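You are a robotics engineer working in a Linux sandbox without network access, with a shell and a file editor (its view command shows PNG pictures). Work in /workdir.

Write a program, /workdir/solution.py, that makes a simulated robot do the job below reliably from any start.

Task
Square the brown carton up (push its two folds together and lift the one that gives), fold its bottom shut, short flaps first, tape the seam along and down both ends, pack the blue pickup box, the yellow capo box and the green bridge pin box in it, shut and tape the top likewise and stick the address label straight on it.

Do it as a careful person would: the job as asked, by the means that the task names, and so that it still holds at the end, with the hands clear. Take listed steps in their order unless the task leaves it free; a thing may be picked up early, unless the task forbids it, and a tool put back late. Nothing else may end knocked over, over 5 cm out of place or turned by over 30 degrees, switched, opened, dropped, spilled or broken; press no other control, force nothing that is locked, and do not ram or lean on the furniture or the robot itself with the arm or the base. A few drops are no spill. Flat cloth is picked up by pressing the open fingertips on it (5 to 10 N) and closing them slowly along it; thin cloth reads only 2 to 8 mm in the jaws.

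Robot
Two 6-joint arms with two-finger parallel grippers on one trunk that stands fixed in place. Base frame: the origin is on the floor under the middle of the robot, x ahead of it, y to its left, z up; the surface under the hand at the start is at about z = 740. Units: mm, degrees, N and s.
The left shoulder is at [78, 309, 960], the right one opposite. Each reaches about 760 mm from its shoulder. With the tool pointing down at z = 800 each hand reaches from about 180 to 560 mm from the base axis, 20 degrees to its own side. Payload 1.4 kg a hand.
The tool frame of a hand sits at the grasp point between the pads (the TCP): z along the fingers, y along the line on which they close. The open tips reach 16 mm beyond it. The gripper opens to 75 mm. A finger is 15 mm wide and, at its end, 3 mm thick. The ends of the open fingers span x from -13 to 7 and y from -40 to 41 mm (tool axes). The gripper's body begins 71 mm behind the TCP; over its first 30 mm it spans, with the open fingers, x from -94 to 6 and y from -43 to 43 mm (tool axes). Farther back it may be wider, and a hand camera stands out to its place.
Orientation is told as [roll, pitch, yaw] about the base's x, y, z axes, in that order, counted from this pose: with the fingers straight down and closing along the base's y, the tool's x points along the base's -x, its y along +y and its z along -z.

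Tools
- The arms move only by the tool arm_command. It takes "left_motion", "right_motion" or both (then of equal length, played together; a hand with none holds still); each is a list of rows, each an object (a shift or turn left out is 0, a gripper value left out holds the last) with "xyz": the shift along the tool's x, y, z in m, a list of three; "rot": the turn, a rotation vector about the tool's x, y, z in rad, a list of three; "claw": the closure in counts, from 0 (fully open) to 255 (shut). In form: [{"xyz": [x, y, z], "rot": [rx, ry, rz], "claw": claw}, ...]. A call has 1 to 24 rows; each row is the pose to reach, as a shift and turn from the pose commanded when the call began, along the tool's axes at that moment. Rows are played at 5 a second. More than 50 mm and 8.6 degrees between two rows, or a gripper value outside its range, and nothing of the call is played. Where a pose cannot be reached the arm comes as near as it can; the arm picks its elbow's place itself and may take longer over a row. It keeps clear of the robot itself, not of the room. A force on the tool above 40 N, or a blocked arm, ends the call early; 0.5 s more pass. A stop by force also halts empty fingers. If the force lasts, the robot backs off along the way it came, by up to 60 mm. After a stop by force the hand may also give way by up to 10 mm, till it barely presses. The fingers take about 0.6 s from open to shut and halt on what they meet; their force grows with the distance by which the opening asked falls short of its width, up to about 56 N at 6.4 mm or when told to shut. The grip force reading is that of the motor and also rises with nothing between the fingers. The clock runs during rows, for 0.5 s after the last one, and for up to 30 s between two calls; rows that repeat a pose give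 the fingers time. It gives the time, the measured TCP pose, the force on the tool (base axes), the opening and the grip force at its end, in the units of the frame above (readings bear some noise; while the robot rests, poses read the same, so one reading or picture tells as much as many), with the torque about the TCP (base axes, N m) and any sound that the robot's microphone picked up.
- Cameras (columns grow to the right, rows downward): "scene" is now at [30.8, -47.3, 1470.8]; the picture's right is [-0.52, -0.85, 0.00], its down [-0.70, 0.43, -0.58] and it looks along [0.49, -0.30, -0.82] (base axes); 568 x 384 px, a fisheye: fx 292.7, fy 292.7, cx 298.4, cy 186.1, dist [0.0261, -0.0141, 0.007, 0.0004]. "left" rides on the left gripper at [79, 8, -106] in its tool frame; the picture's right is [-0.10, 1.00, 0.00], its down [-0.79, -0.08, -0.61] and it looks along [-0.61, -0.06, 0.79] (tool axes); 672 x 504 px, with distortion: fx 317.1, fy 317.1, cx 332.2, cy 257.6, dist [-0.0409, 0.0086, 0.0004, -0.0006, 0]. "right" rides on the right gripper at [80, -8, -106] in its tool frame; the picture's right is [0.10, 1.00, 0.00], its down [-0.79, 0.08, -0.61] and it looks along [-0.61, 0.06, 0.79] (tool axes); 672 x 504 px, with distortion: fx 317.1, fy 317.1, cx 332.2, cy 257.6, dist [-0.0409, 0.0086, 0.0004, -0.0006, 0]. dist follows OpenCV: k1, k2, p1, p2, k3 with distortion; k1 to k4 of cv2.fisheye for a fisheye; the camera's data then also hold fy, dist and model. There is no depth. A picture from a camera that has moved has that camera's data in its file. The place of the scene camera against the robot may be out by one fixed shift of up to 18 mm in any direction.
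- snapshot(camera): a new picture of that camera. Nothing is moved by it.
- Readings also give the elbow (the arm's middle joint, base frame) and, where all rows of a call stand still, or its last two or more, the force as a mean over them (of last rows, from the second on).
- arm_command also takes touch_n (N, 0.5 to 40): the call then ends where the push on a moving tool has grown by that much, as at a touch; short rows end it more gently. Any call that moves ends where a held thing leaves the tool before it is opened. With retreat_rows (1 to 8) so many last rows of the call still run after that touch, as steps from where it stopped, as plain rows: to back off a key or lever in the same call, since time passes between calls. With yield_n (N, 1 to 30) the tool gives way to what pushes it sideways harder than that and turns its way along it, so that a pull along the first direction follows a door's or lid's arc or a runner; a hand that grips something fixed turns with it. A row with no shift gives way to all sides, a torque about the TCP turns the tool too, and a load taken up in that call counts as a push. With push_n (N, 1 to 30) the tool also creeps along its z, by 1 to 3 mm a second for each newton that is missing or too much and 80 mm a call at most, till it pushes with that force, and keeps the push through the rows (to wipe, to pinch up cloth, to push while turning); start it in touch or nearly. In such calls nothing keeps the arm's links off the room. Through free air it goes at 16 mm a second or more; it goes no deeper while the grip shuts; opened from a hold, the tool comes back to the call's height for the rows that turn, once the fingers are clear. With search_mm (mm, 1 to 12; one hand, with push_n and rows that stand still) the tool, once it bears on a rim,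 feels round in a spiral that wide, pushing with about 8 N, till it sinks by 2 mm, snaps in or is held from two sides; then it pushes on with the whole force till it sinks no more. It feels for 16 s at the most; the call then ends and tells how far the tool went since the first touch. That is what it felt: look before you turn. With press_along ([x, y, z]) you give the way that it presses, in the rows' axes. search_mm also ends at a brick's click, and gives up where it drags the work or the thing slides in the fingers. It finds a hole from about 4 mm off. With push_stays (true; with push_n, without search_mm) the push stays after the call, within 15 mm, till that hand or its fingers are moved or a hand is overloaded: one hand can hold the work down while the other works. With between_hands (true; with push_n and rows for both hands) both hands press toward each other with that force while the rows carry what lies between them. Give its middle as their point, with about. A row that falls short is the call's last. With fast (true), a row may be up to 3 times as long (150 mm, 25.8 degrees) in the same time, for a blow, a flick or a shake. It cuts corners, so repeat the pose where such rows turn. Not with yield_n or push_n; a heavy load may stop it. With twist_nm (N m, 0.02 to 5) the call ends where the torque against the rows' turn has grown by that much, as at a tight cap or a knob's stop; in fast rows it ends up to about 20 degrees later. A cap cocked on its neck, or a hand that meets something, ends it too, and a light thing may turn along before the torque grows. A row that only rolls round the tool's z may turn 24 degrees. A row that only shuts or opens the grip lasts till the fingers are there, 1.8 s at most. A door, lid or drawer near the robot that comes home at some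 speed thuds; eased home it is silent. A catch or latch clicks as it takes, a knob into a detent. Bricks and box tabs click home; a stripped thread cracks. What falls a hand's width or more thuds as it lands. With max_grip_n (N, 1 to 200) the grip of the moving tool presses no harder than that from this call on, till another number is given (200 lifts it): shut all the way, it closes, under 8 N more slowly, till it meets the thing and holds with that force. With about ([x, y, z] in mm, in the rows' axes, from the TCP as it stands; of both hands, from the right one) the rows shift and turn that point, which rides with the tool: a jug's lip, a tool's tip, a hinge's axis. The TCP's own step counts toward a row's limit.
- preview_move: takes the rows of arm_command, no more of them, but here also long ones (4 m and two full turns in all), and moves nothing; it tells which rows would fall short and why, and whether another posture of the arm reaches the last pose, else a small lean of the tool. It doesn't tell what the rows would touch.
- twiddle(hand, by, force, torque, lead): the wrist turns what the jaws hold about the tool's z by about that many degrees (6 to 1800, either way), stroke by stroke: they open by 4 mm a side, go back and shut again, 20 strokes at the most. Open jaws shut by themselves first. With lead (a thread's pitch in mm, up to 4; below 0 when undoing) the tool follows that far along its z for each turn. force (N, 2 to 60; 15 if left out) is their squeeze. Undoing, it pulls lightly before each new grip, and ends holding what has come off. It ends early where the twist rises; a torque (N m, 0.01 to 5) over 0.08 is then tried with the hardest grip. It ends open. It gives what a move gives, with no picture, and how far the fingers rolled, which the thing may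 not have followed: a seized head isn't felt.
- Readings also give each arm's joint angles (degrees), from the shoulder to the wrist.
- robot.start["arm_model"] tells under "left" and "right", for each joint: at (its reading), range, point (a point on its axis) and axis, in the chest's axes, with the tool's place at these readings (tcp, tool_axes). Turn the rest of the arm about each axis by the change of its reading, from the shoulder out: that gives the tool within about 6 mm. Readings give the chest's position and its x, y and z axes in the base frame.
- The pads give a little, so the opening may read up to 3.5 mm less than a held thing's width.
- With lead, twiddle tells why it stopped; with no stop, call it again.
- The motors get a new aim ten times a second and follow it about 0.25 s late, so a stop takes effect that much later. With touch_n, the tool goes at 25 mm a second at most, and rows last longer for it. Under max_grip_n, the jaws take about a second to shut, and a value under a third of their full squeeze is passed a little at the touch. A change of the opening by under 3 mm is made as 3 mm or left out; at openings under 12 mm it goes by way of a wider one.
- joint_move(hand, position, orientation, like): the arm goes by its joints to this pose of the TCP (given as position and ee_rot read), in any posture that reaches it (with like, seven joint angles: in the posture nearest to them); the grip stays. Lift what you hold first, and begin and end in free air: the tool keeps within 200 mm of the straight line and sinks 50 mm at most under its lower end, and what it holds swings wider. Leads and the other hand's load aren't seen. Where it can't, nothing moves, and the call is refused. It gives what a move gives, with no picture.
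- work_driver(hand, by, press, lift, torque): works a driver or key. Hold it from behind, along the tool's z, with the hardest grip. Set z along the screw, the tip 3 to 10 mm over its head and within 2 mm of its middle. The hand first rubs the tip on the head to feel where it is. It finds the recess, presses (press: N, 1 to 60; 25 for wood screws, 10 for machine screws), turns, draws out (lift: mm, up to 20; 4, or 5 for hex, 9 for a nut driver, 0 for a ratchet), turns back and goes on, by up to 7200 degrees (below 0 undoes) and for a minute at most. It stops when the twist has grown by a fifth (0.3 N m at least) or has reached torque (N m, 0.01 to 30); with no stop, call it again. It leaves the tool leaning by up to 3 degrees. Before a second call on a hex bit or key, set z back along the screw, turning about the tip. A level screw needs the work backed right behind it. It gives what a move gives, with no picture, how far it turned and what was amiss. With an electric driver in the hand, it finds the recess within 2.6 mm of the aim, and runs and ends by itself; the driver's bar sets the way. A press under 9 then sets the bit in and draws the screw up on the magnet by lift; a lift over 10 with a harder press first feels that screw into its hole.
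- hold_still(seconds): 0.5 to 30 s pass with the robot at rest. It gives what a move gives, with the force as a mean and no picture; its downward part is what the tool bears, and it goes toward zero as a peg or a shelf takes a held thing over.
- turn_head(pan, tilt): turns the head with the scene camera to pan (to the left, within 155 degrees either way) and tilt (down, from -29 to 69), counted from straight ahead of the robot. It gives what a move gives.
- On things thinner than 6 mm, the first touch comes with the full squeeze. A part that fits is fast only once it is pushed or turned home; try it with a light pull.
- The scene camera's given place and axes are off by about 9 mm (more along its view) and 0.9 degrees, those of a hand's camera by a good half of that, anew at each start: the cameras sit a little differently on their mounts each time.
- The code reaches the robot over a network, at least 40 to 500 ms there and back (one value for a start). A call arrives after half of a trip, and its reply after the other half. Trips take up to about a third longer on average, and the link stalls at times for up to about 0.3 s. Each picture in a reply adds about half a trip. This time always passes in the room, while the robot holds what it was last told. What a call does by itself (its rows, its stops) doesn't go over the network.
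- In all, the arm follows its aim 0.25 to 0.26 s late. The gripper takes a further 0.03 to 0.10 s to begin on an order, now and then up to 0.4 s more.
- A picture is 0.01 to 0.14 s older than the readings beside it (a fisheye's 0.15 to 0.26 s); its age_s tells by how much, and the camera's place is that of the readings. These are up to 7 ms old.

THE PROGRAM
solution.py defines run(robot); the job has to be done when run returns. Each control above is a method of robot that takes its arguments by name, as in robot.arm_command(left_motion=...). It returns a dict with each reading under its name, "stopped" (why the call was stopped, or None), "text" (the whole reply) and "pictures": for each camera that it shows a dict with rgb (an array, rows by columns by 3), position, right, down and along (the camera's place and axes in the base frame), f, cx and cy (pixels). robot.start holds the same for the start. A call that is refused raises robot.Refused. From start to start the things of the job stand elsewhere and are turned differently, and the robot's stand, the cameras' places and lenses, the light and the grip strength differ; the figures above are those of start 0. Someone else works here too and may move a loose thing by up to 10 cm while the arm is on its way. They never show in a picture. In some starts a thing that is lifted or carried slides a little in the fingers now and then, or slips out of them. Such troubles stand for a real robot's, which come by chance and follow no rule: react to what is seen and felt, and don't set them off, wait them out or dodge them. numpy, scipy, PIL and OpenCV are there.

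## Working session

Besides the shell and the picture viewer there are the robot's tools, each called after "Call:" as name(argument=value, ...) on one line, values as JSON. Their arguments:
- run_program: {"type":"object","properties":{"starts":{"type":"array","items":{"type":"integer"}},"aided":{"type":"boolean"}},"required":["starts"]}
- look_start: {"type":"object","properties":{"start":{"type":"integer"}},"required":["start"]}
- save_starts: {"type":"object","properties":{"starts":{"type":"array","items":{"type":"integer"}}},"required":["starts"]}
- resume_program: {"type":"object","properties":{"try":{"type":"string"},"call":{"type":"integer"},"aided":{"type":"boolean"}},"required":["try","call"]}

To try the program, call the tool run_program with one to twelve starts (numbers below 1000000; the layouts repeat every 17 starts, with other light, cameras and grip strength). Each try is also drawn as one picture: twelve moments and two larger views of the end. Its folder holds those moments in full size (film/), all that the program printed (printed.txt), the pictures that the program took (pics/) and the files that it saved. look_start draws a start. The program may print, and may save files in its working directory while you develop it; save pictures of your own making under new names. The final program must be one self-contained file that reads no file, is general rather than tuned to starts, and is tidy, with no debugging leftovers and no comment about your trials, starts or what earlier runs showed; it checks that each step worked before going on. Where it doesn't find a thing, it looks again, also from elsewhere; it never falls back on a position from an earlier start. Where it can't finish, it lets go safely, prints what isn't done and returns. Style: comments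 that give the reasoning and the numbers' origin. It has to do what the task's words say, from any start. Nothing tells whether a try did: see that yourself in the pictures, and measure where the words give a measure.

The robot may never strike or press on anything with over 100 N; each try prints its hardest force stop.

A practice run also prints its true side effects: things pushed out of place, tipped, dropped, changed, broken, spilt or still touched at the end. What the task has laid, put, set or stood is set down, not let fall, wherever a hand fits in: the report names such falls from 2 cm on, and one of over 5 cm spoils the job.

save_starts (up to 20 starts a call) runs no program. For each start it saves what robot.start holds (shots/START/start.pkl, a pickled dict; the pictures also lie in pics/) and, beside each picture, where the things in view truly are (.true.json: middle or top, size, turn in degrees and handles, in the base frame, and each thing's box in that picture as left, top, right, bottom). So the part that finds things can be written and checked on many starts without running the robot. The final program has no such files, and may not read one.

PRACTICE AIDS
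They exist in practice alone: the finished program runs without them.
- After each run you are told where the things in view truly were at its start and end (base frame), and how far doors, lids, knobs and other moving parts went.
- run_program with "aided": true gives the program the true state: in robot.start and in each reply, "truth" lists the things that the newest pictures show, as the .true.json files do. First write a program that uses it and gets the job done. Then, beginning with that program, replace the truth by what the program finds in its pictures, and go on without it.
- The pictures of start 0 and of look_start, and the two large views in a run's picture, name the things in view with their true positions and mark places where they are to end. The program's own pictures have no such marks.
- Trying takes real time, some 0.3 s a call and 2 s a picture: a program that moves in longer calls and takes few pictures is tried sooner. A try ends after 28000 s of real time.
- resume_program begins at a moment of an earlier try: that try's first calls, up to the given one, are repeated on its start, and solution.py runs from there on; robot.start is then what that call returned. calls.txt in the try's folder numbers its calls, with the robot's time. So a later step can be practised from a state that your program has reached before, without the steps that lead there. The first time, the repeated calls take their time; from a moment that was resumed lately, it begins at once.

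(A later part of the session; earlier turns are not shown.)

```bash
cd /workdir && cat src/g_tape.py
```

```text
# ------------------------------------------------------------------ taping

# Places on a strip, in mm from the middle of the seam: just short of the carton's edge, just round it, and the end.
TOP = LONG / 2 + CARD - 10
WALL = TOP + 10 + np.pi / 2 * ROLLER + 12
FOOT = WALL - 12 + LEG
LAST_LEAN = 46      # of the gun on its way down; below 41 degrees the blade bears on the wall, and cuts


def shut(carton):
    return carton.bent({(side, carton.upper_end): 90 for side in Carton.SIDES})


def fingertips(carton, s, w, above, force, lean, heading, roll):
    """The left hand's pose with its fingertips on the shut face, s mm along the seam and w mm behind it."""
    way = carton.way
    toward, tip = -rot_z(heading) @ way, carton.middle + s * way + w * np.cross(way, Z) + (FACE + above) * Z
    return touching(tip, -Z, leaning(toward, lean, -toward) @ rot_z(roll)).pushing(-force * Z, tip)


def shifted_gun(gun, by, degrees):
    """The gun, shifted, and turned about its middle, as it lies flat there."""
    R = rot_z(yaw_of(gun.R) + degrees)
    return Pose((gun.p + by + (gun.R - R) @ GUN_MIDDLE) * [1, 1, 0] + (TABLE + 28) * Z, R)


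def propped(gun):
    return gun.R[2, 2] < cosd(5)


def gun_offset(gun, goal):
    return (goal.p - gun.p + (goal.R - gun.R) @ GUN_MIDDLE) * [1, 1, 0], wrap(yaw_of(goal.R) - yaw_of(gun.R))


def gun_apart(gun, goal):
    """How far the gun is from the goal, in mm; a degree counts as two."""
    shift, degrees = gun_offset(gun, goal)
    return max(np.linalg.norm(shift), 2 * abs(degrees))


def tape_shown(views, carton, others):
    """Which share of its right leg, of the seam and of its left leg shows tape; None for a part that is hidden.

    The tape has the hue of the bare card beside it, but twice its saturation; at 70 degrees from
    straight on, 1.25 times, and beyond that its sheen hides it.
    """
    shares = []
    for first, last in ((-WALL - 20, -WALL + 7), (-TOP, TOP + 1), (WALL - 6, WALL + 21)):
        roller, press = np.array([on_seam(carton, s) for s in np.arange(first, last, 5)]).transpose(1, 0, 2)
        spots = (roller + (ROLLER - 1) * press)[:, None] + np.array([-12, 0, 12, -50, 50])[:, None] * np.cross(carton.way, Z)
        shown, taped = np.zeros((2, len(spots)), bool)
        for view in views:
            seen, saturation = view.sees(spots, carton.blocks() + others), sample(view.colours[1].astype(np.float32), view.pixels(spots))
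            if seen[:, 3:].sum() > 3:
                taped |= seen[:, :3].all(1) & (saturation[:, :3].mean(1) > 1.14 * np.median(saturation[:, 3:][seen[:, 3:]]))
                shown |= taped | seen[:, :3].all(1) & (unit(spots.mean((0, 1)) - view.p) @ press[0] > cosd(68))
        shares.append(taped[shown].mean() if shown.sum() > 2 else None)
        DEV.note('      tape', shown.sum(), taped.sum())  #dev
    return shares


class Taper(Folder):
    """The steps with the tape gun."""

    def recheck_gun(self, views):
        gun = find_gun(views, self.carton.blocks(), self.gun)
        if not gun or np.linalg.norm(gun_offset(self.gun, gun)[0]) > 20:
            raise Trouble("the gun is not where it was")
        self.gun = gun
        DEV.watched(self, 'gun')  #dev

    def at_handle(self, gun, up=0.0):
        """The right hand's pose for taking the gun, with the camera toward its head: only so can the wrist stand it up."""
        return wielding(gun_in_tool(SLANT), gun.p + up * Z, gun.R)

    def gun_room(self, gun, farther=0):
        """The room that the arm's joints have for taking the gun, also if it lies so much farther off."""
        out = unit((gun.p + gun.R @ HANDLE - self.right.base) * [1, 1, 0])
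        return min(self.right.room(self.at_handle(gun, up).shifted(by * out)) for up in (0, 80) for by in {0, farther})

    def gun_roll(self):
        """A block round the roll, with one face toward the right arm."""
        middle = self.gun.p + self.gun.R @ ROLL
        return Block(middle, axes(Z, middle - self.right.base), [2 * ROLL_RADIUS, 2 * ROLL_RADIUS, 48])

    def gun_spot(self):
        """A place for the gun that is out of the carton's way, and at which the wrist can turn round to take it."""
        upright = self.carton.folded(90).placed(0, 0, 0, UPRIGHT)
        cartons = [self.carton, self.spot_for_long_flaps(upright, ["gun"]), self.spot_for_tape(upright, ["gun"])]
        near, spots = self.things(["gun"]) + [carton.wall(side) for carton in cartons for side in carton.SIDES], []
        if self.carton.square < 20:     # the right hand needs room to lean beside the flat carton's fold
            near.append(Block(self.carton.at(LONG / 2 + WIDE + 12), self.carton.R, [24, TALL, 60]))
        for start, dx, dy in itertools.product({self.gun, self.gun_home}, range(-180, 91, 30), range(-150, 61, 30)):
            turned = (shifted_gun(start, np.array([dx, dy, 0]), degrees) for degrees in range(0, 100, 3))
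            # The soft arm drags the gun up to a centimetre short of its goal.
            spots += itertools.islice((gun for gun in turned if (self.gun_room(gun) > 3 if gun_apart(gun, self.gun) < 1 else
                                                                 self.gun_room(gun, 12) > 8)), 1)

        def cost(gun):
            far = gun_apart(self.gun, gun)
            return (far / 300 + 0.3 * (far > 1) + max(0, 50 - room_between(gun_blocks(gun), near)) / 30 +
                    max(0, 10 - room_between(gun_blocks(gun), self.neighbours())) / 8 +
                    max(0, self.front + 75 - (gun.p + gun.R @ GUN_MIDDLE)[0]) / 10)
        if not spots:
            raise Unreachable("no way to take the gun")
        DEV.note('dry', 'gun spot', gun_offset(self.gun, min(spots, key=cost)), round(min(map(cost, spots)), 2))  #dev
        return min(spots, key=cost)

    def shift_gun(self, goal):
        """Moves the gun by its handle, as far toward the goal as the arm can follow. It is dragged where the way is free."""
        body, arm = self.body, self.right
        shape, things = self.shape(arm, 50), self.things(["gun"]) + self.carton.blocks()

        def way(end):
            shift, degrees = gun_offset(self.gun, end)
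            return [shifted_gun(self.gun, t * shift, t * degrees) for t in np.linspace(0, 1, 7)]

        def grasp(gun, up, along, flip, pitch, roll):
            R = gun.R @ rot_z(flip) @ rpy(roll, pitch, 0)
            return Pose(gun.p + gun.R @ [along, *HANDLE[1:]] + up * unit(Z - R[:, 2]), R)

        def stations(gun):
            around = Obstacles(things + self.neighbours()[2:] + gun_blocks(gun)[1:])
            return lambda how: [(grasp(gun, up, *how), around) for up in (0, 60)]

        grasps, here, options = [], stations(self.gun), []
        for how in itertools.product((-185, -205, -230, -260), (0, 180), range(-60, 61, 12), (0, 12, -12, 24, -24, 36, -36)):
            found = ease(shape, here(how), -0.5)
            if found > -0.5:
                astray = max(0, self.border - STATION - grasp(self.gun, 0, *how).p[1])      # among the neighbour's things
                grasps.append((max(0, 0.5 - found) + (-185 - how[0]) / 250 + abs(how[2]) / 200 + abs(how[3]) / 20 + astray / 40 +
                               0.4 * (self.failed_grasps.count(how[:2]) + self.failed_grasps.count(how[1:3])), how))
        shift, degrees = gun_offset(self.gun, goal)
        for shifted, turned in itertools.product((1, 0.75, 0.5, 0.25), (1, 0.7, 0.35, 0)):
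            end = shifted_gun(self.gun, shifted * shift, turned * degrees)
            rooms, there = [room_between(gun_blocks(gun), things) for gun in way(end)], stations(end)
            blocked = min(rooms) < min(rooms[0] - 3, 0)
            for cost, how in sorted(grasps)[:40] if rooms[-1] > min(rooms[0] - 3, 0) else ():
                carried = (blocked or propped(self.gun)) and how[0] == -185 and abs(how[3]) < 20      # held near its middle, it can be
                if carried or not blocked:
                    cost += gun_apart(end, goal) / 60 + blocked + 2 * (propped(self.gun) and not carried)
                    drag = [(grasp(gun, 0, *how), there(how)[0][1]) for gun in ([] if carried else way(end)[1:-1])]
                    options.append((cost, shape, there((*how[:3], 0) if carried else how) + drag, (end, carried, *how)))
        try:
            end, carried, *how = best_of(options, "move the gun")
        except Unreachable:
            shift = self.draw_in("gun", self.gun_roll, self.recheck_gun)
            self.gun = shifted_gun(self.gun, shift, 0)
            return
        self.failed_grasps += [tuple(how[:2]), tuple(how[1:3])]     # until it has come off
        self.approach(lambda: {arm: grasp(self.gun, 60, *how)}, {arm: 50}, self.recheck_gun)
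        take = grasp(self.gun, 0, *how)
        body.move({arm: take}, speed=50)
        self.seize(arm, "gun", 16, 38 if how[3] else 27, max_grip_n=14 if how[3] and not carried else 200)      # rolled jaws tip it up
        if carried:
            square = grasp(self.gun, 0, *how[:3], 0)
            self.hold_gun(Pose((self.gun.p - square.p) @ square.R, square.R.T @ self.gun.R))
            body.move({arm: [take, take.shifted(70 * Z)]}, speed=60)
            self.gun = end
            self.put_gun_down()
        else:
            body.move({arm: [grasp(gun, 0, *how).pushing(2 * Z) for gun in way(end)[1:]] + [grasp(end, 0, *how)]}, speed=50, spin=20)
            body.grip({arm: 50}, max_grip_n=200)
            body.move({arm: grasp(end, 60, *how)}, speed=80)
            self.gun = end
        self.failed_grasps = []

    def hold_gun(self, held):
        self.held, arm = held, self.right
        arm.load, arm.weight, arm.weight_at = gun_balls(held), GUN_WEIGHT, held.p + held.R @ GUN_MIDDLE

    def recheck_hold(self, strict=True):
        """Follows the gun as it slides in the jaws. Beyond 3 cm its roll leaves the picture, and it has to be taken anew."""
        held = find_gun_in_hand(self.body.look("right"), self.right.pose, self.held)
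        self.hold_gun(held or self.held)
        if strict and (not held or np.linalg.norm(held.p + held.R @ HANDLE) > 30):
            raise Trouble("the gun has slipped in the jaws")

    def take_gun(self):
        body, arm = self.body, self.right
        self.approach(lambda: {arm: self.at_handle(self.gun, 70)}, {arm: 60}, self.recheck_gun)
        body.move({arm: self.at_handle(self.gun)}, speed=50)
        body.settle(arm, within=2)
        self.seize(arm, "gun", 16, 27, max_grip_n=200)
        self.hold_gun(gun_in_tool(SLANT))
        DEV.in_hand(self, 'taken')  #dev
        body.move({arm: [self.at_handle(self.gun, up) for up in (0, 80)]}, speed=60)

    def ways_up(self, last):
        """Ways to stand the gun up, the most careful one first.

        It is turned round level before its handle rises, and kept low and over the station: should it
        slip, it then falls on its plate, and on nothing else.
        """
        arm, held, ways = self.right, self.held, []
        start, end = (Pose(pose.p + pose.R @ held.p, pose.R @ held.R) for pose in (arm.goal, last))
        yaw, heading = yaw_of(start.R), 180 + wrap(atan2d(end.R[1, 2], end.R[0, 2]) - 180)
        yaw, rise = heading - (heading - yaw + 60) % 360 + 60, turn_of(rot_z(-heading) @ end.R)
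        for late, *bulge in itertools.product((0.55, 0.35, 0.1), (0, -45, -90, -135), (60, 30, 0, -40), (0, 45, 100)):
            stops, harm = [], 1.5 * (0.55 - late) + bulge[2] / 150
            for t in np.arange(1, 8) / 8:
                level, up = rot_z(yaw + t * (heading - yaw)), max(0, t - late) / (1 - late)
                R = level @ turn(up * rise)
                roller = (1 - t) * (start.p + start.R @ GUN_MIDDLE) + t * (end.p + end.R @ GUN_MIDDLE) - R @ GUN_MIDDLE
                roller = np.r_[roller[:2], (1 - up) * start.p[2] + up * end.p[2]] + np.sqrt(4 * t * (1 - t)) * np.array(bulge)
                stops.append(wielding(held, roller, R))
                harm += (max(0, self.border - STATION - (roller + level @ [-295, 32, 0])[1]) / 300 +
                         max(0, self.front + 60 - (roller + level @ GUN_MIDDLE)[0]) / 100)
            if min(map(arm.room, stops)) > 4:
                ways.append((harm, stops))
        DEV.note('ways up', len(ways), np.round(sorted(w[0] for w in ways)[:1], 2))  #dev
        return [stops for _, stops in sorted(ways, key=lambda way: way[0])]

    def put_gun_down(self):
        body, arm = self.body, self.right
        self.recheck_hold(strict=False)
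        # If it has slid in the jaws, the wrist may not get it quite back to where it lay.
        slid = (self.held.p @ self.held.R + HANDLE)[0] * self.gun.R[:, 0]
        self.gun = max((self.gun.shifted(t * slid) for t in (0, 0.5, 1)),
                       key=lambda gun: min(2, *(arm.room(wielding(self.held, gun.p + up * Z, gun.R)) for up in (0, 70))))
        self.travel({arm: wielding(self.held, self.gun.p + 70 * Z, self.gun.R)}, exact=False)
        self.recheck_hold(strict=False)
        grasp = wielding(self.held, self.gun.p, self.gun.R)
        body.move({arm: grasp.shifted(40 * Z)}, speed=60)
        body.settle(arm, within=2)
        DEV.in_hand(self, 'back')  #dev
        body.move({arm: [grasp.shifted(8 * Z)]}, speed=50)
        body.move({arm: [grasp, grasp.pushing(-arm.weight * Z, grasp.p + grasp.R @ arm.weight_at)]}, speed=15)
        arm.load, arm.weight, self.held = None, 0.0, None
        body.move({arm: grasp})
        body.grip({arm: 55})
        body.move({arm: grasp.shifted(70 * Z)}, speed=80)

    def taping(self, carton, things):
        """The ease of the hardest part of a strip, and how the left hand steadies the carton for its last leg."""
        held, carton = gun_in_tool(SLANT), shut(carton)
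        gun, hand, free = Shape(self.right, 22, gun_balls(held)), Shape(self.left, 0), Obstacles(things)
        way = [rolling(carton, held, *step) for step in (
            (TOP, LAST_LEAN, 0), (WALL, LAST_LEAN, 6), (FOOT + 5, LAST_LEAN, 5), (FOOT + 5, 33, 5), (FOOT + 5, 44, 0, 8),
            (-FOOT, -5, 0, 50), (-FOOT, -5, 6), (-TOP, 0, 7), (TOP, 35, 7))]
        way = [pose.pushing(GUN_WEIGHT * Z, pose.p + pose.R @ (held.p + held.R @ GUN_MIDDLE)) for pose in way]
        own = ease(gun, [(pose, free) for pose in way], -1)
        if own <= -1:
            return own, None
        behind = Obstacles(things + carton.blocks(), (Shape(self.right, 22, gun_balls(held) + [0, 0, 0, 5]), *way[:3]))      # the gun sways
        found, how = easiest([(((how[0] - 50) / 90) ** 2 + how[1] / 200 + how[2] / 100 + abs(how[3] + 30) / 300 + abs(how[4]) / 600, hand,
                               [(fingertips(carton, *how[:2], above, force, *how[2:]), behind) for above, force in ((0, 13), (30, 0))], how)
                              for how in itertools.product((50, 85, 95), (45, 58, 66), (46, 54, 62, 75), (-40, -55, -70), (0, -45, -90, -135))])
        return min(own, found), how

    def spot_for_tape(self, carton, without=()):
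        def hardship(there):
            key = (*np.round(there.middle / [1, 1, 30]), round(yaw_of(there.R)))
            if key not in self.eases:
                self.eases[key] = self.taping(there, [self.leaflet])[0]
            return 1.5 * max(0, 0.8 - self.eases[key])
        return self.spot(carton, *FOR_TAPE, hardship, without)

    def hold_shut(self):
        """Presses both long flaps down with the left hand, a fingertip on each; the jaws close as they sink.

        The leaning hand would slide back along the seam; a seventh of the force, pushed along it, stops that.
        """
        body, arm = self.body, self.left

        def straddle(above, force, lean):
            return fingertips(self.carton, 60, 0, above, force, lean, 0, 0).pushing(-force / 7 * self.carton.way)

        shape, free = self.shape(arm, 40), self.around(shut(self.carton))
        beside = self.around(shut(self.carton), other=(self.shape(self.right), rolling(self.carton, self.held, -10, 0, 7)))
        lean = best_of([(lean / 100, shape, [(straddle(70, 0, lean), free), (straddle(0, 14, lean), beside)], lean)
                        for lean in (34, 38, 42, 46, 52, 60)], "hold the flaps shut", -1.5)
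        self.approach(lambda: {arm: straddle(75, 0, lean)}, {arm: OPEN})
        for above, force, width in ((42, 0, OPEN), (25, 5, 62), (13, 8, 44), (3, 12, 28), (0, 14, 18)):
            body.move({arm: straddle(above, force, lean)}, speed=30, widths={arm: width})
        DEV.watched(self, 'shut', arm)  #dev
        if abs(arm.pose.p[2] - arm.goal.p[2]) > 18:
            raise Trouble("the long flaps don't go down together")
        self.expected, self.carton = self.carton, shut(self.carton)

    def lay_strip(self, brace):
        """Lays one strip: up the right end, along the seam and down the left end.

        The tape sticks under 4 N or more. On an edge that push would throw the soft arm off its way,
        so the roller goes round the edges just clear of them. Tells for each part if the tape was heard to come off the roll.
        """
        body, left, right = self.body, self.left, self.right
        aside, marks = Pose([330, 380, 1080], rpy(0, -30, 10)), [len(body.heard)]

        def gun(*step):
            return rolling(self.carton, self.held, *step)

        def roll(*steps, speed=30):
            """Goes through (s, lean, force, gap) steps; the left hand bears a third of the push against an end."""
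            paths = {right: right.line([gun(*step) for step in steps], speed)}
            against = [hold.pushing(-row.force * [1, 1, 0] / 3) for row in paths[right]]
            if hold.force.any() and any(np.linalg.norm(pose.force - left.goal.force) > 0.9 for pose in against):
                paths[left] = against
            body.play(paths)
            DEV.rolled(self, steps[-1])  #dev

        def beyond(s):
            """How far the roller is from where it should be."""
            return right.pose.p + right.pose.R @ self.held.p - on_seam(self.carton, s)[0]

        def feel(s, lean):
            """Rests the roller on a face, too lightly to stick, and so learns where that face is."""
            self.recheck_hold()
            body.settle(right)
            for _ in range(5):
                roll((s, lean, 0), (s, lean, 2), speed=15)
                press = on_seam(self.carton, s)[1]
                farther = beyond(s) @ press
                self.carton = self.carton.moved(self.carton.middle + farther * press, self.carton.R)
                if abs(farther) < 3:
                    return
            raise Trouble("the roller does not find the carton")

        def round_edge(first, last):
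            """Goes from one (s, lean, gap) to the other."""
            roll((*first[:2], 0, 0), *[(s, lean, 0, gap) for s, lean, gap in np.linspace(first, last, 5)])

        def let_go():
            body.move({left: [Pose(left.pose.p, left.goal.R), Pose(left.pose.p + 45 * unit(Z - left.goal.R[:, 2]), left.goal.R)]}, speed=60)

        self.travel({right: gun(-FOOT, -5, 0, 50)}, exact=False, preferred=self.ways_up(gun(-FOOT, -5, 0, 50)))
        self.recheck_hold()
        DEV.in_hand(self, 'upright')  #dev
        self.hold_shut()
        hold = left.goal
        body.move({right: gun(-FOOT, -5, 0, 10)}, speed=60)
        feel(-FOOT, -5)
        roll((-FOOT, -5, 6), (-WALL, -5, 6))
        round_edge((-WALL, -5, 6), (-TOP, 0, 12))     # at this end the flaps may gape a little
        marks.append(len(body.heard))
        feel(-TOP, 0)
        roll((-TOP, 0, 7), (-10, 0, 7))
        # Half of the strip holds the flaps. The left hand makes room, and comes back behind the gun.
        let_go()
        self.travel({left: aside}, {left: 0}, exact=False)
        hold = left.goal
        self.recheck_hold()
        roll((TOP, 35, 7))
        marks.append(len(body.heard))
        roll((TOP, 35, 2), (TOP, LAST_LEAN, 0, 5))
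        feel(TOP, LAST_LEAN)
        self.travel({left: fingertips(self.carton, *brace[:2], 30, 0, *brace[2:])})
        body.move({left: [fingertips(self.carton, *brace[:2], 0, force, *brace[2:]) for force in (0, 14)]}, speed=25)
        hold = left.goal
        round_edge((TOP, LAST_LEAN, 6), (WALL + 3, LAST_LEAN, 6))
        for _ in range(3):
            if beyond(WALL + 3)[2] > 4.5:       # it rests on the edge: the carton has crept along with it
                self.carton = self.carton.moved(self.carton.middle + 6 * self.carton.way, self.carton.R)
                roll((WALL - 6, LAST_LEAN, 0, 6), (WALL + 3, LAST_LEAN, 0, 6))
        feel(WALL + 3, LAST_LEAN)
        roll((WALL + 3, LAST_LEAN, 5), (FOOT + 5, LAST_LEAN, 5))
        roll((FOOT + 5, 33, 5))
        roll((FOOT + 5, 44, 0), (FOOT + 5, 44, 0, 8))
        let_go()
        self.travel({left: aside}, exact=False)
        body.move({right: gun(FOOT, 30, 0, 35).shifted(90 * Z)}, speed=80)
        self.expected = None
        return ["rip" in body.heard[first:last] for first, last in zip(marks, [*marks[1:], None])]

    def tape(self):
        found, brace = self.taping(self.carton, self.things(["gun"]))
        DEV.note('choose brace', round(found, 2), brace)  #dev
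        if found < -1:
            raise Unreachable("no way to tape the carton")
        self.take_gun()
        heard = self.lay_strip(brace)
        self.put_gun_down()
        views, carton = self.watch(), self.carton
        end = carton.middle - LONG / 2 * carton.way
        views += self.look_from(self.right, [end - far * carton.way + [back, 0, up] for far, back, up in
                                             ((230, -40, 150), (200, -100, 160), (180, -160, 170), (160, -200, 200))], end)
        shares = [sound if share is None else share for share, sound in zip(tape_shown(views, shut(carton), self.things()), heard)]
        DEV.note('tape', np.round(shares, 2).tolist(), heard, collections.Counter(self.body.heard))  #dev
        if min(shares) > 0.7 and min(carton.flaps[side, carton.upper_end] for side in ("front", "back")) > 58:     # a loose one is at 45
            self.taped.add(carton.upper_end)
            self.carton = shut(carton)
```

```bash
cd /workdir && cat src/d_things.py && sed -n '/def spot/,/^    def [a-z_]*(/p' src/e_bench.py
```

```text
# ------------------------------------------------------------ finding the things
# Each finder returns what it found, or None. near is where the thing was last; without it, or if the
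# thing is no longer there, the whole of the area is searched.

BOXES = {"blue pickup box": (100, 52, 36), "yellow capo box": (95, 48, 28), "green bridge pin box": (70, 42, 26)}
LABEL, LABEL_HEIGHT = (76, 114, 0.2), 75.0
AREA = ((170, -800), (800, 350))    # what the arms reach of the table
SURE = 0.6      # a fit is believed if this share of its rim is seen; true ones have 0.8 or more, false ones 0.4


def yaw_of(R):
    return atan2d(R[1, 0], R[0, 0])


def askew(box, floor=TABLE):
    """Whether a box leans or lies on something."""
    return box.R[2, 2] < cosd(6) or box.p[2] - box.half[2] > floor + 10


def find_box(views, name, others, near=None, floor=TABLE, area=AREA):
    """A box on any of its faces, or else lying askew; x is along its length, and z is up or nearly so."""
    paint, (long, wide, low) = name.split()[0], BOXES[name]
    faces, level, free = ((long, wide, low), (long, low, wide), (wide, low, long)), [7, 7, 14, 2], [8, 8, 12, 7, 10, 8]

    def place(sides, starts, loose):
        def model(x):
            tilt = turn([*x[4:], 0]) if loose is free else np.eye(3)
            return [Block([x[0], x[1], floor + sides[2] / 2 + x[3]], rot_z(x[2]) @ tilt, sides)]
        x, share = best_fit(model, starts, loose, views, [paint], others, 7, 0.9 if loose is free else 0.8)
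        DEV.note('box', name, sides, x, round(share, 2))  #dev
        return share - 0.1 * (loose is free), model(x)[0] if share else None       # a freer fit has to be better to count

    def spots(sides, up):
        return candidates(views, paint, [Block([0, 0, floor + sides[2] / 2 + up], np.eye(3), sides)], *area, np.arange(0, 180, 12), others, 3)

    fits = [(0, None)]
    if near:
        start = [*near.p[:2], yaw_of(near.R), near.p[2] - near.half[2] - floor, *turn_of(rot_z(-yaw_of(near.R)) @ near.R)[:2]]
        fits.append(place(2 * near.half, [start], free) if askew(near, floor) else place(2 * near.half, [[*start[:3], 0]], level))
    gone = fits[-1][0] < SURE
    for sides in faces:
        if max(share for share, _ in fits) < 0.75:
            fits.append(place(sides, ([*spot, 0] for spot in spots(sides, 0)), level))
    for sides in faces[:2] if gone else ():
        if max(share for share, _ in fits) < 0.7:       # propped up at an end or a side, or on top of another box
            tilts = ((14, 0, 20), (14, 0, -20), (12, 30, 0), (12, -30, 0), (30, 0, 0))
            places = [[*box.p[:2], yaw_of(box.R)] for _, box in fits if box and tuple(2 * box.half) == sides] + spots(sides, 16)[:2]
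            fits.append(place(sides, ([*spot, *tilt] for spot in places for tilt in tilts), free))
    share, box = max(fits, key=lambda found: found[0])
    return box if share > SURE else None


def loose_flaps(carton, taped):
    """The flaps that are neither taped down nor under the carton."""
    return [key for key in carton.flaps if key[1] not in taped and carton.flap(*key).p[2] > TABLE + 45]


def fit_carton(views, like, taped, others, wide):
    """The carton near the one given, up to about wide mm and half as many degrees off; and its share."""
    flaps = loose_flaps(like, taped)

    def carton(x):
        bent = Carton(like.p, like.R, x[4], {**like.flaps, **dict(zip(flaps, x[5:]))})
        return bent.set_down(x[:2], rot_z(x[2]) @ rot_x(like.roll), x[3])

    shear = 0.2 if like.square < 8 else 1.0 if taped else 0.6 * wide
    x, share = fit(lambda x: carton(x).blocks(), [*like.middle[:2], yaw_of(like.R), 0, like.square, *map(like.flaps.get, flaps)],
                   [wide, wide, wide / 2.5, 1.5, shear] + [4] * len(flaps), views, ["card"], others, 12)
    return carton(x), share


def evidence(views, carton, others):
    """How well the carton's edges show. One within it may fail to, where both its sides are lit alike; its rim can't."""
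    total = 0.0
    for outline in (Outline(view, carton.blocks(), others, 12) for view in views):
        if len(outline.block):
            seen = outline.edges(["card"], 2, 1)[1][:, 0]
            total += np.where(outline.rim, np.interp(seen, (0.05, 0.3), (-2.5, 1)), np.interp(seen, (0.08, 0.3), (-1, 1))).sum()
    return total


def flap_angle(views, carton, key, others):
    """The angle of a flap at which the carton's edges show best; where little shows, it stays as expected."""
    return max(np.arange(-12.0, 101, 4),
               key=lambda angle: evidence(views, carton.bent({key: angle}), others) - min(abs(angle - carton.flaps[key]) / 4, 10))


def find_carton(views, likes, taped, others, anywhere=False):
    """The carton, in one of the states that are expected, else shifted or rolled over."""
    def refined(like, wide):
        carton, share = fit_carton(views, like, taped, others, wide)
        if share > 0.3:
            for key in loose_flaps(carton, taped):
                if key[1] == carton.upper_end and carton.roll in (UPRIGHT, BOTTOM_UP):
                    carton = carton.bent({key: flap_angle(views, carton, key, others)})
            carton, share = fit_carton(views, carton, taped, others, 5)
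        DEV.note('carton', round(share, 2), carton.middle, carton.roll)  #dev
        return carton, share

    def elsewhere(like):
        skin = (np.vstack([block.skin() for block in like.blocks()]) - like.middle * [1, 1, 0]) @ rot_z(yaw_of(like.R))
        low, high = np.percentile(skin, (5, 92), axis=0)
        plan = [Block((low + high) / 2, np.eye(3), high - low)]
        return [like.placed(*place) for place in candidates(views, "card", plan, (200, -450), (680, 150), np.arange(-135, -30, 9), others, 2)]

    def guesses():
        """Cartons to start from, how far off each may be, and by how much its share must be better to count."""
        if not anywhere:
            yield from ((like, 10, 0) for like in likes)
        yield from ((guess, 10, 0) for like in likes for guess in elsewhere(like))
        yield from ((like, 25, 0) for like in likes)
        last = likes[-1]
        if last.roll == LYING and not taped:
            yield from ((guess, 10, 0.05) for square in (2, 30, 55, 80) for guess in elsewhere(last.folded(square)))
        if last.square > 50:
            yield from ((guess, 10, 0.15) for roll in (90, 180, 270) for guess in elsewhere(last.placed(0, 0, -90, last.roll + roll)))

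    best, merit = None, 0.0
    for guess, wide, doubt in guesses():
        if merit > 0.8 - doubt:
            break
        carton, share = refined(guess, wide)
        if share > SURE and share - doubt > merit:
            best, merit = carton, share - doubt
    if best and taped == {-1} and max(best.flaps[side, 1] for side in best.SIDES) < 25:
        # With its top flaps straight, it has the same outline when it is rolled half round.
        twin = best.bent({(side, 1): 0 for side in best.SIDES}).set_down(best.middle + (FLAP - CARD) * best.R[:, 1], best.R @ rot_x(180))
        twin, _ = fit_carton(views, twin, taped, others, 8)
        best = max(best, twin, key=lambda carton: evidence(views, carton, others))
    return best


def gun_marks(gun):
    """What the fits know of the gun: the top of its roll, hub, knob and roller, and the handle."""
    def at(x, y, z):
        return gun.p + gun.R @ [x, y, z]
    return [Disc(at(*ROLL[:2], 24), gun.R, 53), Disc(at(*ROLL[:2], 24.5), gun.R, 37), Disc(at(*ROLL[:2], 28.5), gun.R, 13.8),
            Disc(at(1, 0, 24.5), gun.R, ROLLER), Block(at(-228, 33, 0), gun.R, [130, 21, 29])]


GUN_PAINTS = ["card", "red", "red", "dark", "red"]


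def find_gun(views, others, near=None):
    """The gun lying on its plate: flat, or else propped up on something."""
    def lying(x):
        R = rot_z(x[2]) @ rot_y(x[4]) @ rot_x(x[5])
        lowest = min((R @ [along, across, -28])[2] for along, across in ((12, 0), (-60, 90), (-150, 90), (-160, 20)))
        return Pose([*x[:2] - (R @ ROLL)[:2], TABLE - lowest + x[3]], R)

    @functools.cache
    def anywhere():
        red = [Block([0, 0, TABLE + 45], np.eye(3), [62, 62, 1]), Block([-126, -27, 0], np.eye(3), [130, 24, 1])]
        return list(candidates(views, "red", red, *AREA, np.arange(-180, 180, 8), others, 3))

    def starts(tilts):
        if near:
            yield [*(near.p + near.R @ ROLL)[:2], yaw_of(near.R), 0, *Rotation.from_matrix(near.R).as_euler("ZYX", True)[1:] * (len(tilts) > 1)]
        yield from ([*start, 0, *tilt] for start in anywhere() for tilt in tilts)

    best, merit = None, SURE
    for tilts, loose, doubt in (([(0, 0)], [7, 7, 4, 2, 0.1, 0.1], 0), ([(12, 0), (6, 10), (6, -10), (-8, 0)], [10, 10, 5, 4, 7, 7], 0.12)):
        if merit < 0.78:
            x, share = best_fit(lambda x: gun_marks(lying(x)), starts(tilts), loose, views, GUN_PAINTS, others, 7, 0.7)
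            DEV.note('gun', x, round(share, 2))  #dev
            if share > merit + (doubt if best else 0):
                best, merit = lying(x), share
    return best


def find_gun_in_hand(view, hand, near):
    """The gun's pose in the frame of the hand, whose jaws leave it free to slide and to turn between them."""
    def held(x):
        R = near.R @ rot_y(x[3])
        return Pose(near.p + near.R @ (HANDLE + x[:3]) - R @ HANDLE, R)

    x, share = best_fit(lambda x: gun_marks(Pose(hand.p + hand.R @ held(x).p, hand.R @ held(x).R)),
                        ([slid, 0, 0, degrees] for slid in (0, 20, -20, 40, 60, 80, 100) for degrees in (0, 10, -10)),
                        [6, 1, 4, 5], [view], GUN_PAINTS, step=4, ample=SURE)
    DEV.note('      held', x, round(share, 2))  #dev
    return held(x) if share > SURE - 0.2 else None


def find_label(views, others, near=None):
    """The label on its feeder, with y pointing away from its free end."""
    def model(x):
        return [Block([x[0], x[1], TABLE + LABEL_HEIGHT + x[3]], rot_z(x[2]), LABEL)]

    def starts():
        if near:
            yield [*near.p[:2], yaw_of(near.R), 0]
        for start in candidates(views, "white", model([0, 0, 0, 0]), (420, -150), AREA[1], np.arange(-150, -29, 8), others, 3):
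            yield [*start, 0]

    x, share = best_fit(model, starts(), [6, 6, 5, 2], views, ["white"], others, 7)
    DEV.note('label', x, round(share, 2))  #dev
    return model(x)[0] if share > SURE + 0.1 else None


def find_stuck_label(views, carton, others):
    """The label on the top of the shut carton."""
    def model(x):
        return [Block(carton.middle + [x[0], x[1], FACE + 0.5], rot_z(yaw_of(carton.R) + 90 + x[2]), LABEL)]

    x, share = best_fit(model, ([*s * carton.way[:2], 0] for s in (0, 25, -25)), [8, 8, 5], views, ["white"], others, 7)
    DEV.note('stuck label', x, round(share, 2))  #dev
    return model(x)[0] if share > SURE else None


def feeder_under(label):
    return Block(label.at(y=27, z=-LABEL_HEIGHT / 2), label.R, [120, 118, LABEL_HEIGHT])


def round_label(label):
    """A block round the label's free end, which sticks to whatever brushes it."""
    return Block(label.at(y=-32, z=-3), label.R, [LABEL[0] + 16, 60, 26])


def find_leaflet(spots, views):
    """The leaflet behind the carton. Its plane, leaning back by 27 degrees, holds most of the raised spots."""
    spots = spots[(spots[:, 2] > TABLE + 20) & (spots[:, 0] > 400) & (spots[:, 1] < 250) & (spots[:, 1] > -650)]
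    best = (0, None, None)
    for yaw in np.arange(-120, -60, 1.0):
        depth = spots @ rot_z(yaw) @ rot_x(-27)[:, 1]
        on = abs(depth - depth[:, None]) < 4
        best = max(best, (on.sum(1).max(), yaw, spots[on[on.sum(1).argmax()]]), key=lambda found: found[0])
    _, yaw, on = best
    across, depth = np.median(on @ rot_z(yaw) @ rot_x(-27), 0)[:2]

    def model(x):
        R = rot_z(yaw) @ rot_x(-27)
        middle = R @ [across + x[0], depth + x[1], (TABLE + 133 - depth * R[2, 1]) / R[2, 2]]
        return [Block(middle, rot_z(x[2]) @ R, [420, 2, 297])]

    x, share = best_fit(model, ([shift, 0, 0] for shift in (40, 80, 0, 120)), [20, 3, 2], views, ["white"], step=25, ample=0.6)
    DEV.note('leaflet', x, round(share, 2))  #dev
    return model(x)[0]


def find_station(views, others):
    """x of the table's front edge and y of the station's left border, from the blue mat beyond that border."""
    blue, cells = from_above(views, "blue mat", TABLE, (130, -50), (620, 500), others)
    along = np.median(blue[cells[:, 0, 0] > 400], 0)
    j = 5 + np.argmax([np.minimum(along[j:j + 5], 0.6).mean() - along[:j].max() - along[j - 5:j].mean() for j in range(5, len(along) - 5)])
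    strip = blue[:, j + 1:j + 5].mean(1)
    i = np.argmax(np.convolve(strip, np.ones(6) / 6, "valid") > 0.4)
    return cells[i, 0, 0] - 12, cells[0, j, 1] - 10
    def spot(self, carton, ys, yaws, hardship=lambda carton: 0, without=()):
        """A free place for the standing carton, near to where the arms work best.

        ys and yaws give that place at 350, 410 and 470 mm from the robot.
        """
        things, places = self.things(["leaflet", *without]), []
        for x, shift, twist in itertools.product(range(345, 500, 12), range(-45, 61, 15), (0, -4, 4, -8, 8)):
            y, yaw = (np.interp(x, (350, 410, 470), values) for values in (ys, yaws))
            places.append((abs(x - 415) / 150 + max(0, 362 - x) / 20 + abs(shift) / 70 + abs(twist) / 20, x, y + shift, yaw + twist))
        best = (np.inf, None)
        for cost, *place in sorted(places):
            if cost < best[0]:
                there = carton.placed(*place)
                cost += sum(max(0, 1.5 - off_place(there, bad) / 25) for bad in self.dead_ends)
                cost += max(0, self.front - 5 - min(there.wall(side).skin()[:, 0].min() for side in there.SIDES)) / 12
            if cost < best[0]:
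                cost += max(0, 14 - room_between(there.blocks(), [self.leaflet])) / 5 + max(0, 40 - room_between(there.blocks(), things)) / 35
            if cost < best[0]:
                best = min(best, (cost + hardship(there), there), key=lambda found: found[0])
        DEV.note('dry spot', round(best[0], 2), brief(best[1], False))  #dev
        return best[1]
```

```bash
cd /workdir && sed -n 1,215p src/h_pack.py && cat tmp/br3.py
```

```text
# ------------------------------------------------------ packing and labelling

# How far behind the seam each box is set down. The hand gets into the carton only near its middle, and
# the short flaps need 6 cm at each end to be bent over. So the blue box is then shoved to the near
# wall, and the green one goes on the yellow one.
LANES = {"blue pickup box": 4, "yellow capo box": 16, "green bridge pin box": 16}


def taking(box, pitch, roll, flip, along=0):
    """The pose at which a hand holds a box across its width, by its upper 13 mm, so far toward the camera's side."""
    return tip_at(box.at(-along * cosd(flip), z=box.half[2] - 13), box.R @ rot_z(flip) @ rpy(roll, pitch, 0))


def span(box, pitch, roll, flip, along=0):
    """The opening at which the jaws meet a box. Turned against it, they do so with their heels, which slope at 43 degrees."""
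    heel = min(7.5 + 13 * np.tan(np.radians(np.clip(43 + pitch, 0, 80))), box.half[0])
    return 2 * (box.half[1] + heel * abs(sind(flip))) / abs(cosd(flip))


def over(pose):
    """The place from which a hand comes down to a box: above it, and a little back along its fingers."""
    return pose.shifted(55 * unit(Z - pose.R[:, 2]))


def box_balls(box, tool):
    """Balls round a box, in the frame of the tool that holds it."""
    inner = np.array(list(itertools.product((-1, 0, 1), (-1, 1), (-1, 1)))) * (box.half - 8)
    return np.column_stack([(box.p + inner @ box.R.T - tool.p) @ tool.R, np.full(len(inner), 10)])


def shows_inside(views, carton, name):
    """Whether a box's colour shows on a patch of the carton's floor as large as half of its smallest side."""
    cells = np.stack(np.mgrid[-105:106:5, -25:-24, -70:71:5], -1).reshape(-1, 3) @ carton.R.T + carton.middle
    area = max(25 * (view.sees(cells, carton.blocks()) * view.paint(name.split()[0], view.pixels(cells))).sum() for view in views)
    DEV.note('inside', name, round(area))  #dev
    return area > np.prod(BOXES[name][1:]) / 2


class Packer(Taper):
    """The steps with the boxes and the label."""

    def taking_ease(self, arm, box, how, around):
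        take = taking(box, *how)
        return ease(self.shape(arm, min(span(box, *how) + 14, OPEN)), [(take, around), (over(take), around)], -1)

    def recheck_box(self, name, views):
        box = find_box(views, name, self.carton.blocks() + self.things([name]), self.boxes[name])
        if not box or np.linalg.norm(box.p - self.boxes[name].p) > 20 or abs(box.half - self.boxes[name].half).any():
            raise Trouble(f"the {name} is not where it was")
        self.boxes[name] = box
        DEV.watched(self, name)  #dev

    def pick(self, arm, name, how):
        """Comes down to a box, grips it and lifts it."""
        width = span(self.boxes[name], *how) + 14
        self.approach(lambda: {arm: over(taking(self.boxes[name], *how))}, {arm: width}, functools.partial(self.recheck_box, name))
        box = self.boxes[name]
        take = taking(box, *how)
        self.body.move({arm: take}, speed=60)
        self.seize(arm, name, 2 * box.half[1] - 6, span(box, *how) + 4, max_grip_n=30)
        arm.load, self.carried = box_balls(box, take), (name, self.boxes.pop(name), take)
        self.body.move({arm: over(take)}, speed=80)

    def put(self, arm, pose, up):
        """Sets down the box in a hand that is at pose + up, and goes back there."""
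        body, (name, box, take) = self.body, self.carried
        body.move({arm: pose.shifted(up * 14 / up[2])}, speed=70)
        DEV.note('above', arm.pose.p - arm.goal.p)  #dev
        if arm.pose.apart(arm.goal)[0] > 14:
            body.move({arm: pose.shifted(up)}, speed=70)
            raise Trouble(f"something is in the way of the {name}")
        body.settle(arm, within=2)
        body.move({arm: pose.shifted(-2 * Z)}, speed=25)
        DEV.note('down', arm.pose.p - arm.goal.p)  #dev
        turned, arm.load = pose.R @ take.R.T, None
        self.boxes[name] = Block(pose.p + turned @ (box.p - take.p), rot_z(yaw_of(turned @ box.R)), 2 * box.half)
        body.grip({arm: max(2 * box.half[1], arm.width + 3) + 7}, max_grip_n=200)
        body.move({arm: pose.shifted(up)}, speed=80)

    def draw_box_in(self, name):
        shift = self.draw_in(name, lambda: self.boxes[name], functools.partial(self.recheck_box, name))
        self.boxes[name].p += shift

    def relay(self, name, zone=()):
        """Moves a box to where the right hand can take it from straight above; or else just out of a zone."""
        box, around = self.boxes[name], self.around(without=[name])
        others = Obstacles([*self.things([name]), *self.carton.blocks(), *zone])

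        def spots():
            grid = itertools.product(range(int(max(self.front + 55, 240)), 520, 20), range(-130, int(self.border) - 55, 20), range(0, 180, 30))
            for x, y, yaw in sorted(grid, key=lambda place: np.hypot(place[0] - 330, place[1])):
                spot = Block([x, y, TABLE + box.half[2]], rot_z(yaw), 2 * box.half)
                if others.gaps(spot.skin())[1:].min() > 18:
                    handy = max(self.taking_ease(self.right, spot, (8, 0, flip, 12), around) for flip in (0, 180))
                    if handy > 0.6 or zone:
                        yield np.hypot(x - 330, y) / 300 + (1 - handy) / 4, spot

        grasps, options = [], []
        # A hand that is rolled by more than 16 degrees misses the upper edge of the flattest box.
        for arm, pitch, roll, flip, twist in itertools.product(self.body.arms, range(-60, 61, 10), (0, 8, -8, 16, -16), (0, 180), (0, 14, -14, 26, -26)):
            how = (pitch, roll, flip + twist)
            found = self.taking_ease(arm, box, how, around) if span(box, *how) < OPEN - 8 else -1
            if found > -0.5:
                failed = self.failed_grasps.count((name, arm.name, pitch // 20, flip))
                grasps.append((1 - found + abs(pitch) / 100 + abs(roll) / 25 + abs(twist) / 35 + 0.4 * failed, arm, how))
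        DEV.note('grasps', [(round(g[0], 2), g[1].name, g[2]) for g in sorted(grasps, key=lambda g: g[0])[:2]])  #dev
        if min((grasp[0] for grasp in grasps), default=np.inf) > 1.3:      # none is both square to the box and well in reach
            with contextlib.suppress(Unreachable):
                return self.draw_box_in(name)
        places = list(itertools.islice(spots(), 40))
        for cost, arm, how in sorted(grasps, key=lambda grasp: grasp[0])[:30]:
            shape = self.shape(arm, span(box, *how) + 7)
            for (far, spot), turned in itertools.product(places, (0, 180)):
                put = taking(spot, how[0], 0, how[2] + turned)
                options.append((cost + far, shape, [(put.shifted(up * Z), around) for up in (0, 55)], (arm, how, put)))
        arm, how, put = best_of(options, "move the " + name)
        DEV.note('dry', arm.name, how, put.p)  #dev
        self.failed_grasps.append((name, arm.name, how[0] // 20, 180 * (how[2] > 90)))      # until it has come off
        self.pick(arm, name, how)
        self.failed_grasps = []
        self.travel({arm: put.shifted(55 * Z)})
        self.put(arm, put, 55 * Z)

    def contents(self, without=None):
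        """The boxes in the carton."""
        carton = self.carton
        return {name: Block(carton.middle + carton.R @ box.p, carton.R @ box.R, 2 * box.half)
                for name, box in self.packed.items() if name != without}

    def behind_seam(self, box):
        """How far the middle of a box, and its farthest corner, lie behind the seam."""
        depths = (box.skin() - self.carton.middle) @ np.cross(self.carton.way, Z)
        return depths.mean(), depths.max()

    def over_carton(self):
        """The right hand's pose for looking into the carton, with the camera toward its right end."""
        return tip_at(self.carton.middle + 150 * Z, leaning(np.cross(self.carton.way, Z), 3, -self.carton.way))

    def look_inside(self, name, near):
        """Finds a box in the carton, and counts it as packed if it is there."""
        self.travel({self.right: self.over_carton()}, {self.right: 0}, exact=False)
        views = self.glance(self.right)
        self.recheck_carton(views, False)
        carton = self.carton
        box = find_box(views, name, [*carton.blocks(), *self.contents(name).values()], near, near.p[2] - near.half[2],
                       (carton.middle[:2] - LONG / 2, carton.middle[:2] + LONG / 2))
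        self.packed.pop(name, None)
        if not box or not carton.holds(box.p):
            box = near if shows_inside(views, carton, name) else None
        if box:
            self.packed[name] = Block((box.p - carton.middle) @ carton.R, carton.R.T @ box.R, 2 * box.half)
            self.boxes.pop(name, None)
        DEV.watched(self, name)  #dev

    def floor_under(self, name, lane, width):
        """The height of what a box comes to lie on in the carton, so far behind the seam."""
        floor = self.carton.middle[2] - FACE + 2 * CARD
        for other in self.contents(name).values():
            middle, back = self.behind_seam(other)
            if abs(middle - lane) < back - middle + width / 2 - 6:
                floor = max(floor, other.p[2] + abs(other.R[2]) @ other.half)
        return floor

    def berth(self, name, box, how, lean, sense, aside):
        """The hand's pose with a box in its place; and the way up from there.

        The hand is nearly as long and as wide as the carton. Leaning a little toward the robot, it keeps
        its wrist off the far flap.
        """
        way, lane = self.carton.way, LANES[name] + aside
        far, tilt, floor = np.cross(way, Z), turn(-lean * way), self.floor_under(name, lane, 2 * box.half[1])
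        edge = self.carton.middle * [1, 1, 0] + (lane - box.half[1]) * far + floor * Z
        tilted = Block(edge + tilt @ (box.half[1] * far + box.half[2] * Z), tilt @ axes(Z, sense * way), 2 * box.half)
        return taking(tilted, *how), (TABLE + TALL + FLAP + 25 - floor) * Z + (1.4 * lean - lane) * far

    def pack(self, name, choosy):
        """Sets a box down in the carton, lengthwise and midway between its ends; or first fetches it."""
        arm, box = self.right, self.boxes.get(name)
        if not box or self.carton.holds(box.p):
            return self.look_for_fallen(name)
        shape, around, options = self.shape(arm, 2 * box.half[1] + 7), self.around(without=[name]), []
        inside = Obstacles([*self.carton.blocks(), *self.contents().values()])
        for pitch, flip, along in itertools.product((8, 0), (0, 180), (0, 3, -3)):
            how = (pitch, 0, flip, 2 * pitch - 4 + along)
            found = self.taking_ease(arm, box, how, around)
            for lean, sense, aside in itertools.product((3, 7, 11), (1, -1), (0, 4)) if found > (0.2 if choosy else -0.5) else ():
                put, up = self.berth(name, box, how, lean, sense, aside)
                options.append((lean / 100 + abs(along) / 50 + aside / 50 + (1 - found) / 2, shape,
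                                [(put.shifted(t * up), inside) for t in (0, 1, 0.3, 0.6)], (how, lean, sense, aside)))
        if not options:
            return self.relay(name)
        way = best_of(options, "pack the " + name, -0.25 if choosy else -1.2)
        self.pick(arm, name, way[0])
        self.approach(lambda: {arm: Pose.shifted(*self.berth(name, box, *way))}, None)
        self.put(arm, *self.berth(name, box, *way))
        self.look_inside(name, self.boxes[name])

    def look_for_fallen(self, name):
        """For a box that is not on the table: if it has slipped from the hand over the carton, it is in there."""
        way, (_, width, height) = self.carton.way, BOXES[name]
        lane = self.carton.middle * [1, 1, 0] + LANES[name] * np.cross(way, Z)
        self.look_inside(name, Block(lane + (self.floor_under(name, LANES[name], width) + height / 2) * Z, axes(Z, way), BOXES[name]))
        if name not in self.packed:
            raise Trouble(f"the {name} is not to be seen")

    def shove(self, name):
        """Pushes a box in the carton against its near wall, and 4 mm on, for the arm's give."""
        body, arm, way = self.body, self.right, self.carton.way
        self.look_inside(name, self.contents()[name])
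        if name not in self.packed:
            return
        box, far = self.contents()[name], np.cross(way, Z)
        middle, back = self.behind_seam(box)
from off import *
DEV.f=open('/dev/null','w')
st=[s for c,(n,s) in pickle.load(open('/workdir/runs/118_start145/states.pkl','rb')).items() if n=='tape the bottom'][0]
j=loads(st)['job']; held=gun_in_tool(SLANT)
gun, hand, free = Shape(j.right, 22, gun_balls(held)), Shape(j.left, 0), Obstacles([])
def lever(s,w): return 2*(110-s)+2*(75-w)
sh=j.shape(j.left,30)
for x,ys in ((357,(-320,-290,-260)),(372,(-305,-275,-245)),(395,(-280,-250,-220)),(420,(-250,-220,-190)),(450,(-225,-195,-165)),(480,(-205,-175,-145))):
  for y in ys:
    out=[]
    for yaw in ((-74,-68,-62,-56) if x<390 else (-66,-60,-55,-50)):
        c0=j.carton.placed(x,y,yaw); c=shut(c0)
        way = [rolling(c, held, *step) for step in ((TOP, LAST_LEAN, 0), (WALL, LAST_LEAN, 6), (FOOT + 5, LAST_LEAN, 5), (FOOT + 5, 33, 5), (FOOT + 5, 44, 0, 8),(-FOOT, -5, 0, 50), (-FOOT, -5, 6), (-TOP, 0, 7), (TOP, 35, 7))]
        way = [pose.pushing(GUN_WEIGHT * Z, pose.p + pose.R @ (held.p + held.R @ GUN_MIDDLE)) for pose in way]
        own=ease(gun,[(p,free) for p in way])
        behind = Obstacles(c.blocks(), (Shape(j.right, 22, gun_balls(held) + [0, 0, 0, 5]), *way[:3]))
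        F=0
        for lean in (52,46,42,38,34):
            f=lambda a,F: fingertips(c,60,0,a,F,lean,0,0).pushing(-F/7*c.way)
            if min(j.left.room(f(0,14)),j.left.room(f(70,0)))>3: F=MOST_LEAD/j.left.lead(f(0,4))*4
        L=0
        for s,w in sorted(itertools.product((50,68,85,95),(45,58,66)),key=lambda p:-lever(*p)):
            if own>-0.5 and any(ease(hand,[(fingertips(c,s,w,a,F_,*h),behind) for a,F_ in ((0,13),(30,0))],0.55)>0.55 for h in itertools.product((46,54,62,75),(-40,-55,-70),(0,-45,-90,-135))): L=lever(s,w); break
        dr=max(ease(sh,[(by_corner(j.left,c0,c0.near_side,50,0,b,sl),free) for b in (0,1)]) for sl in SLANTS)
        out.append(f'{yaw}: own{own:4.1f} {F:4.1f}N L{L:3d} dr{dr:4.1f} lf{room_between(c.blocks(),[j.leaflet]):3.0f} |')
    print(x,y,*out,flush=True)
```

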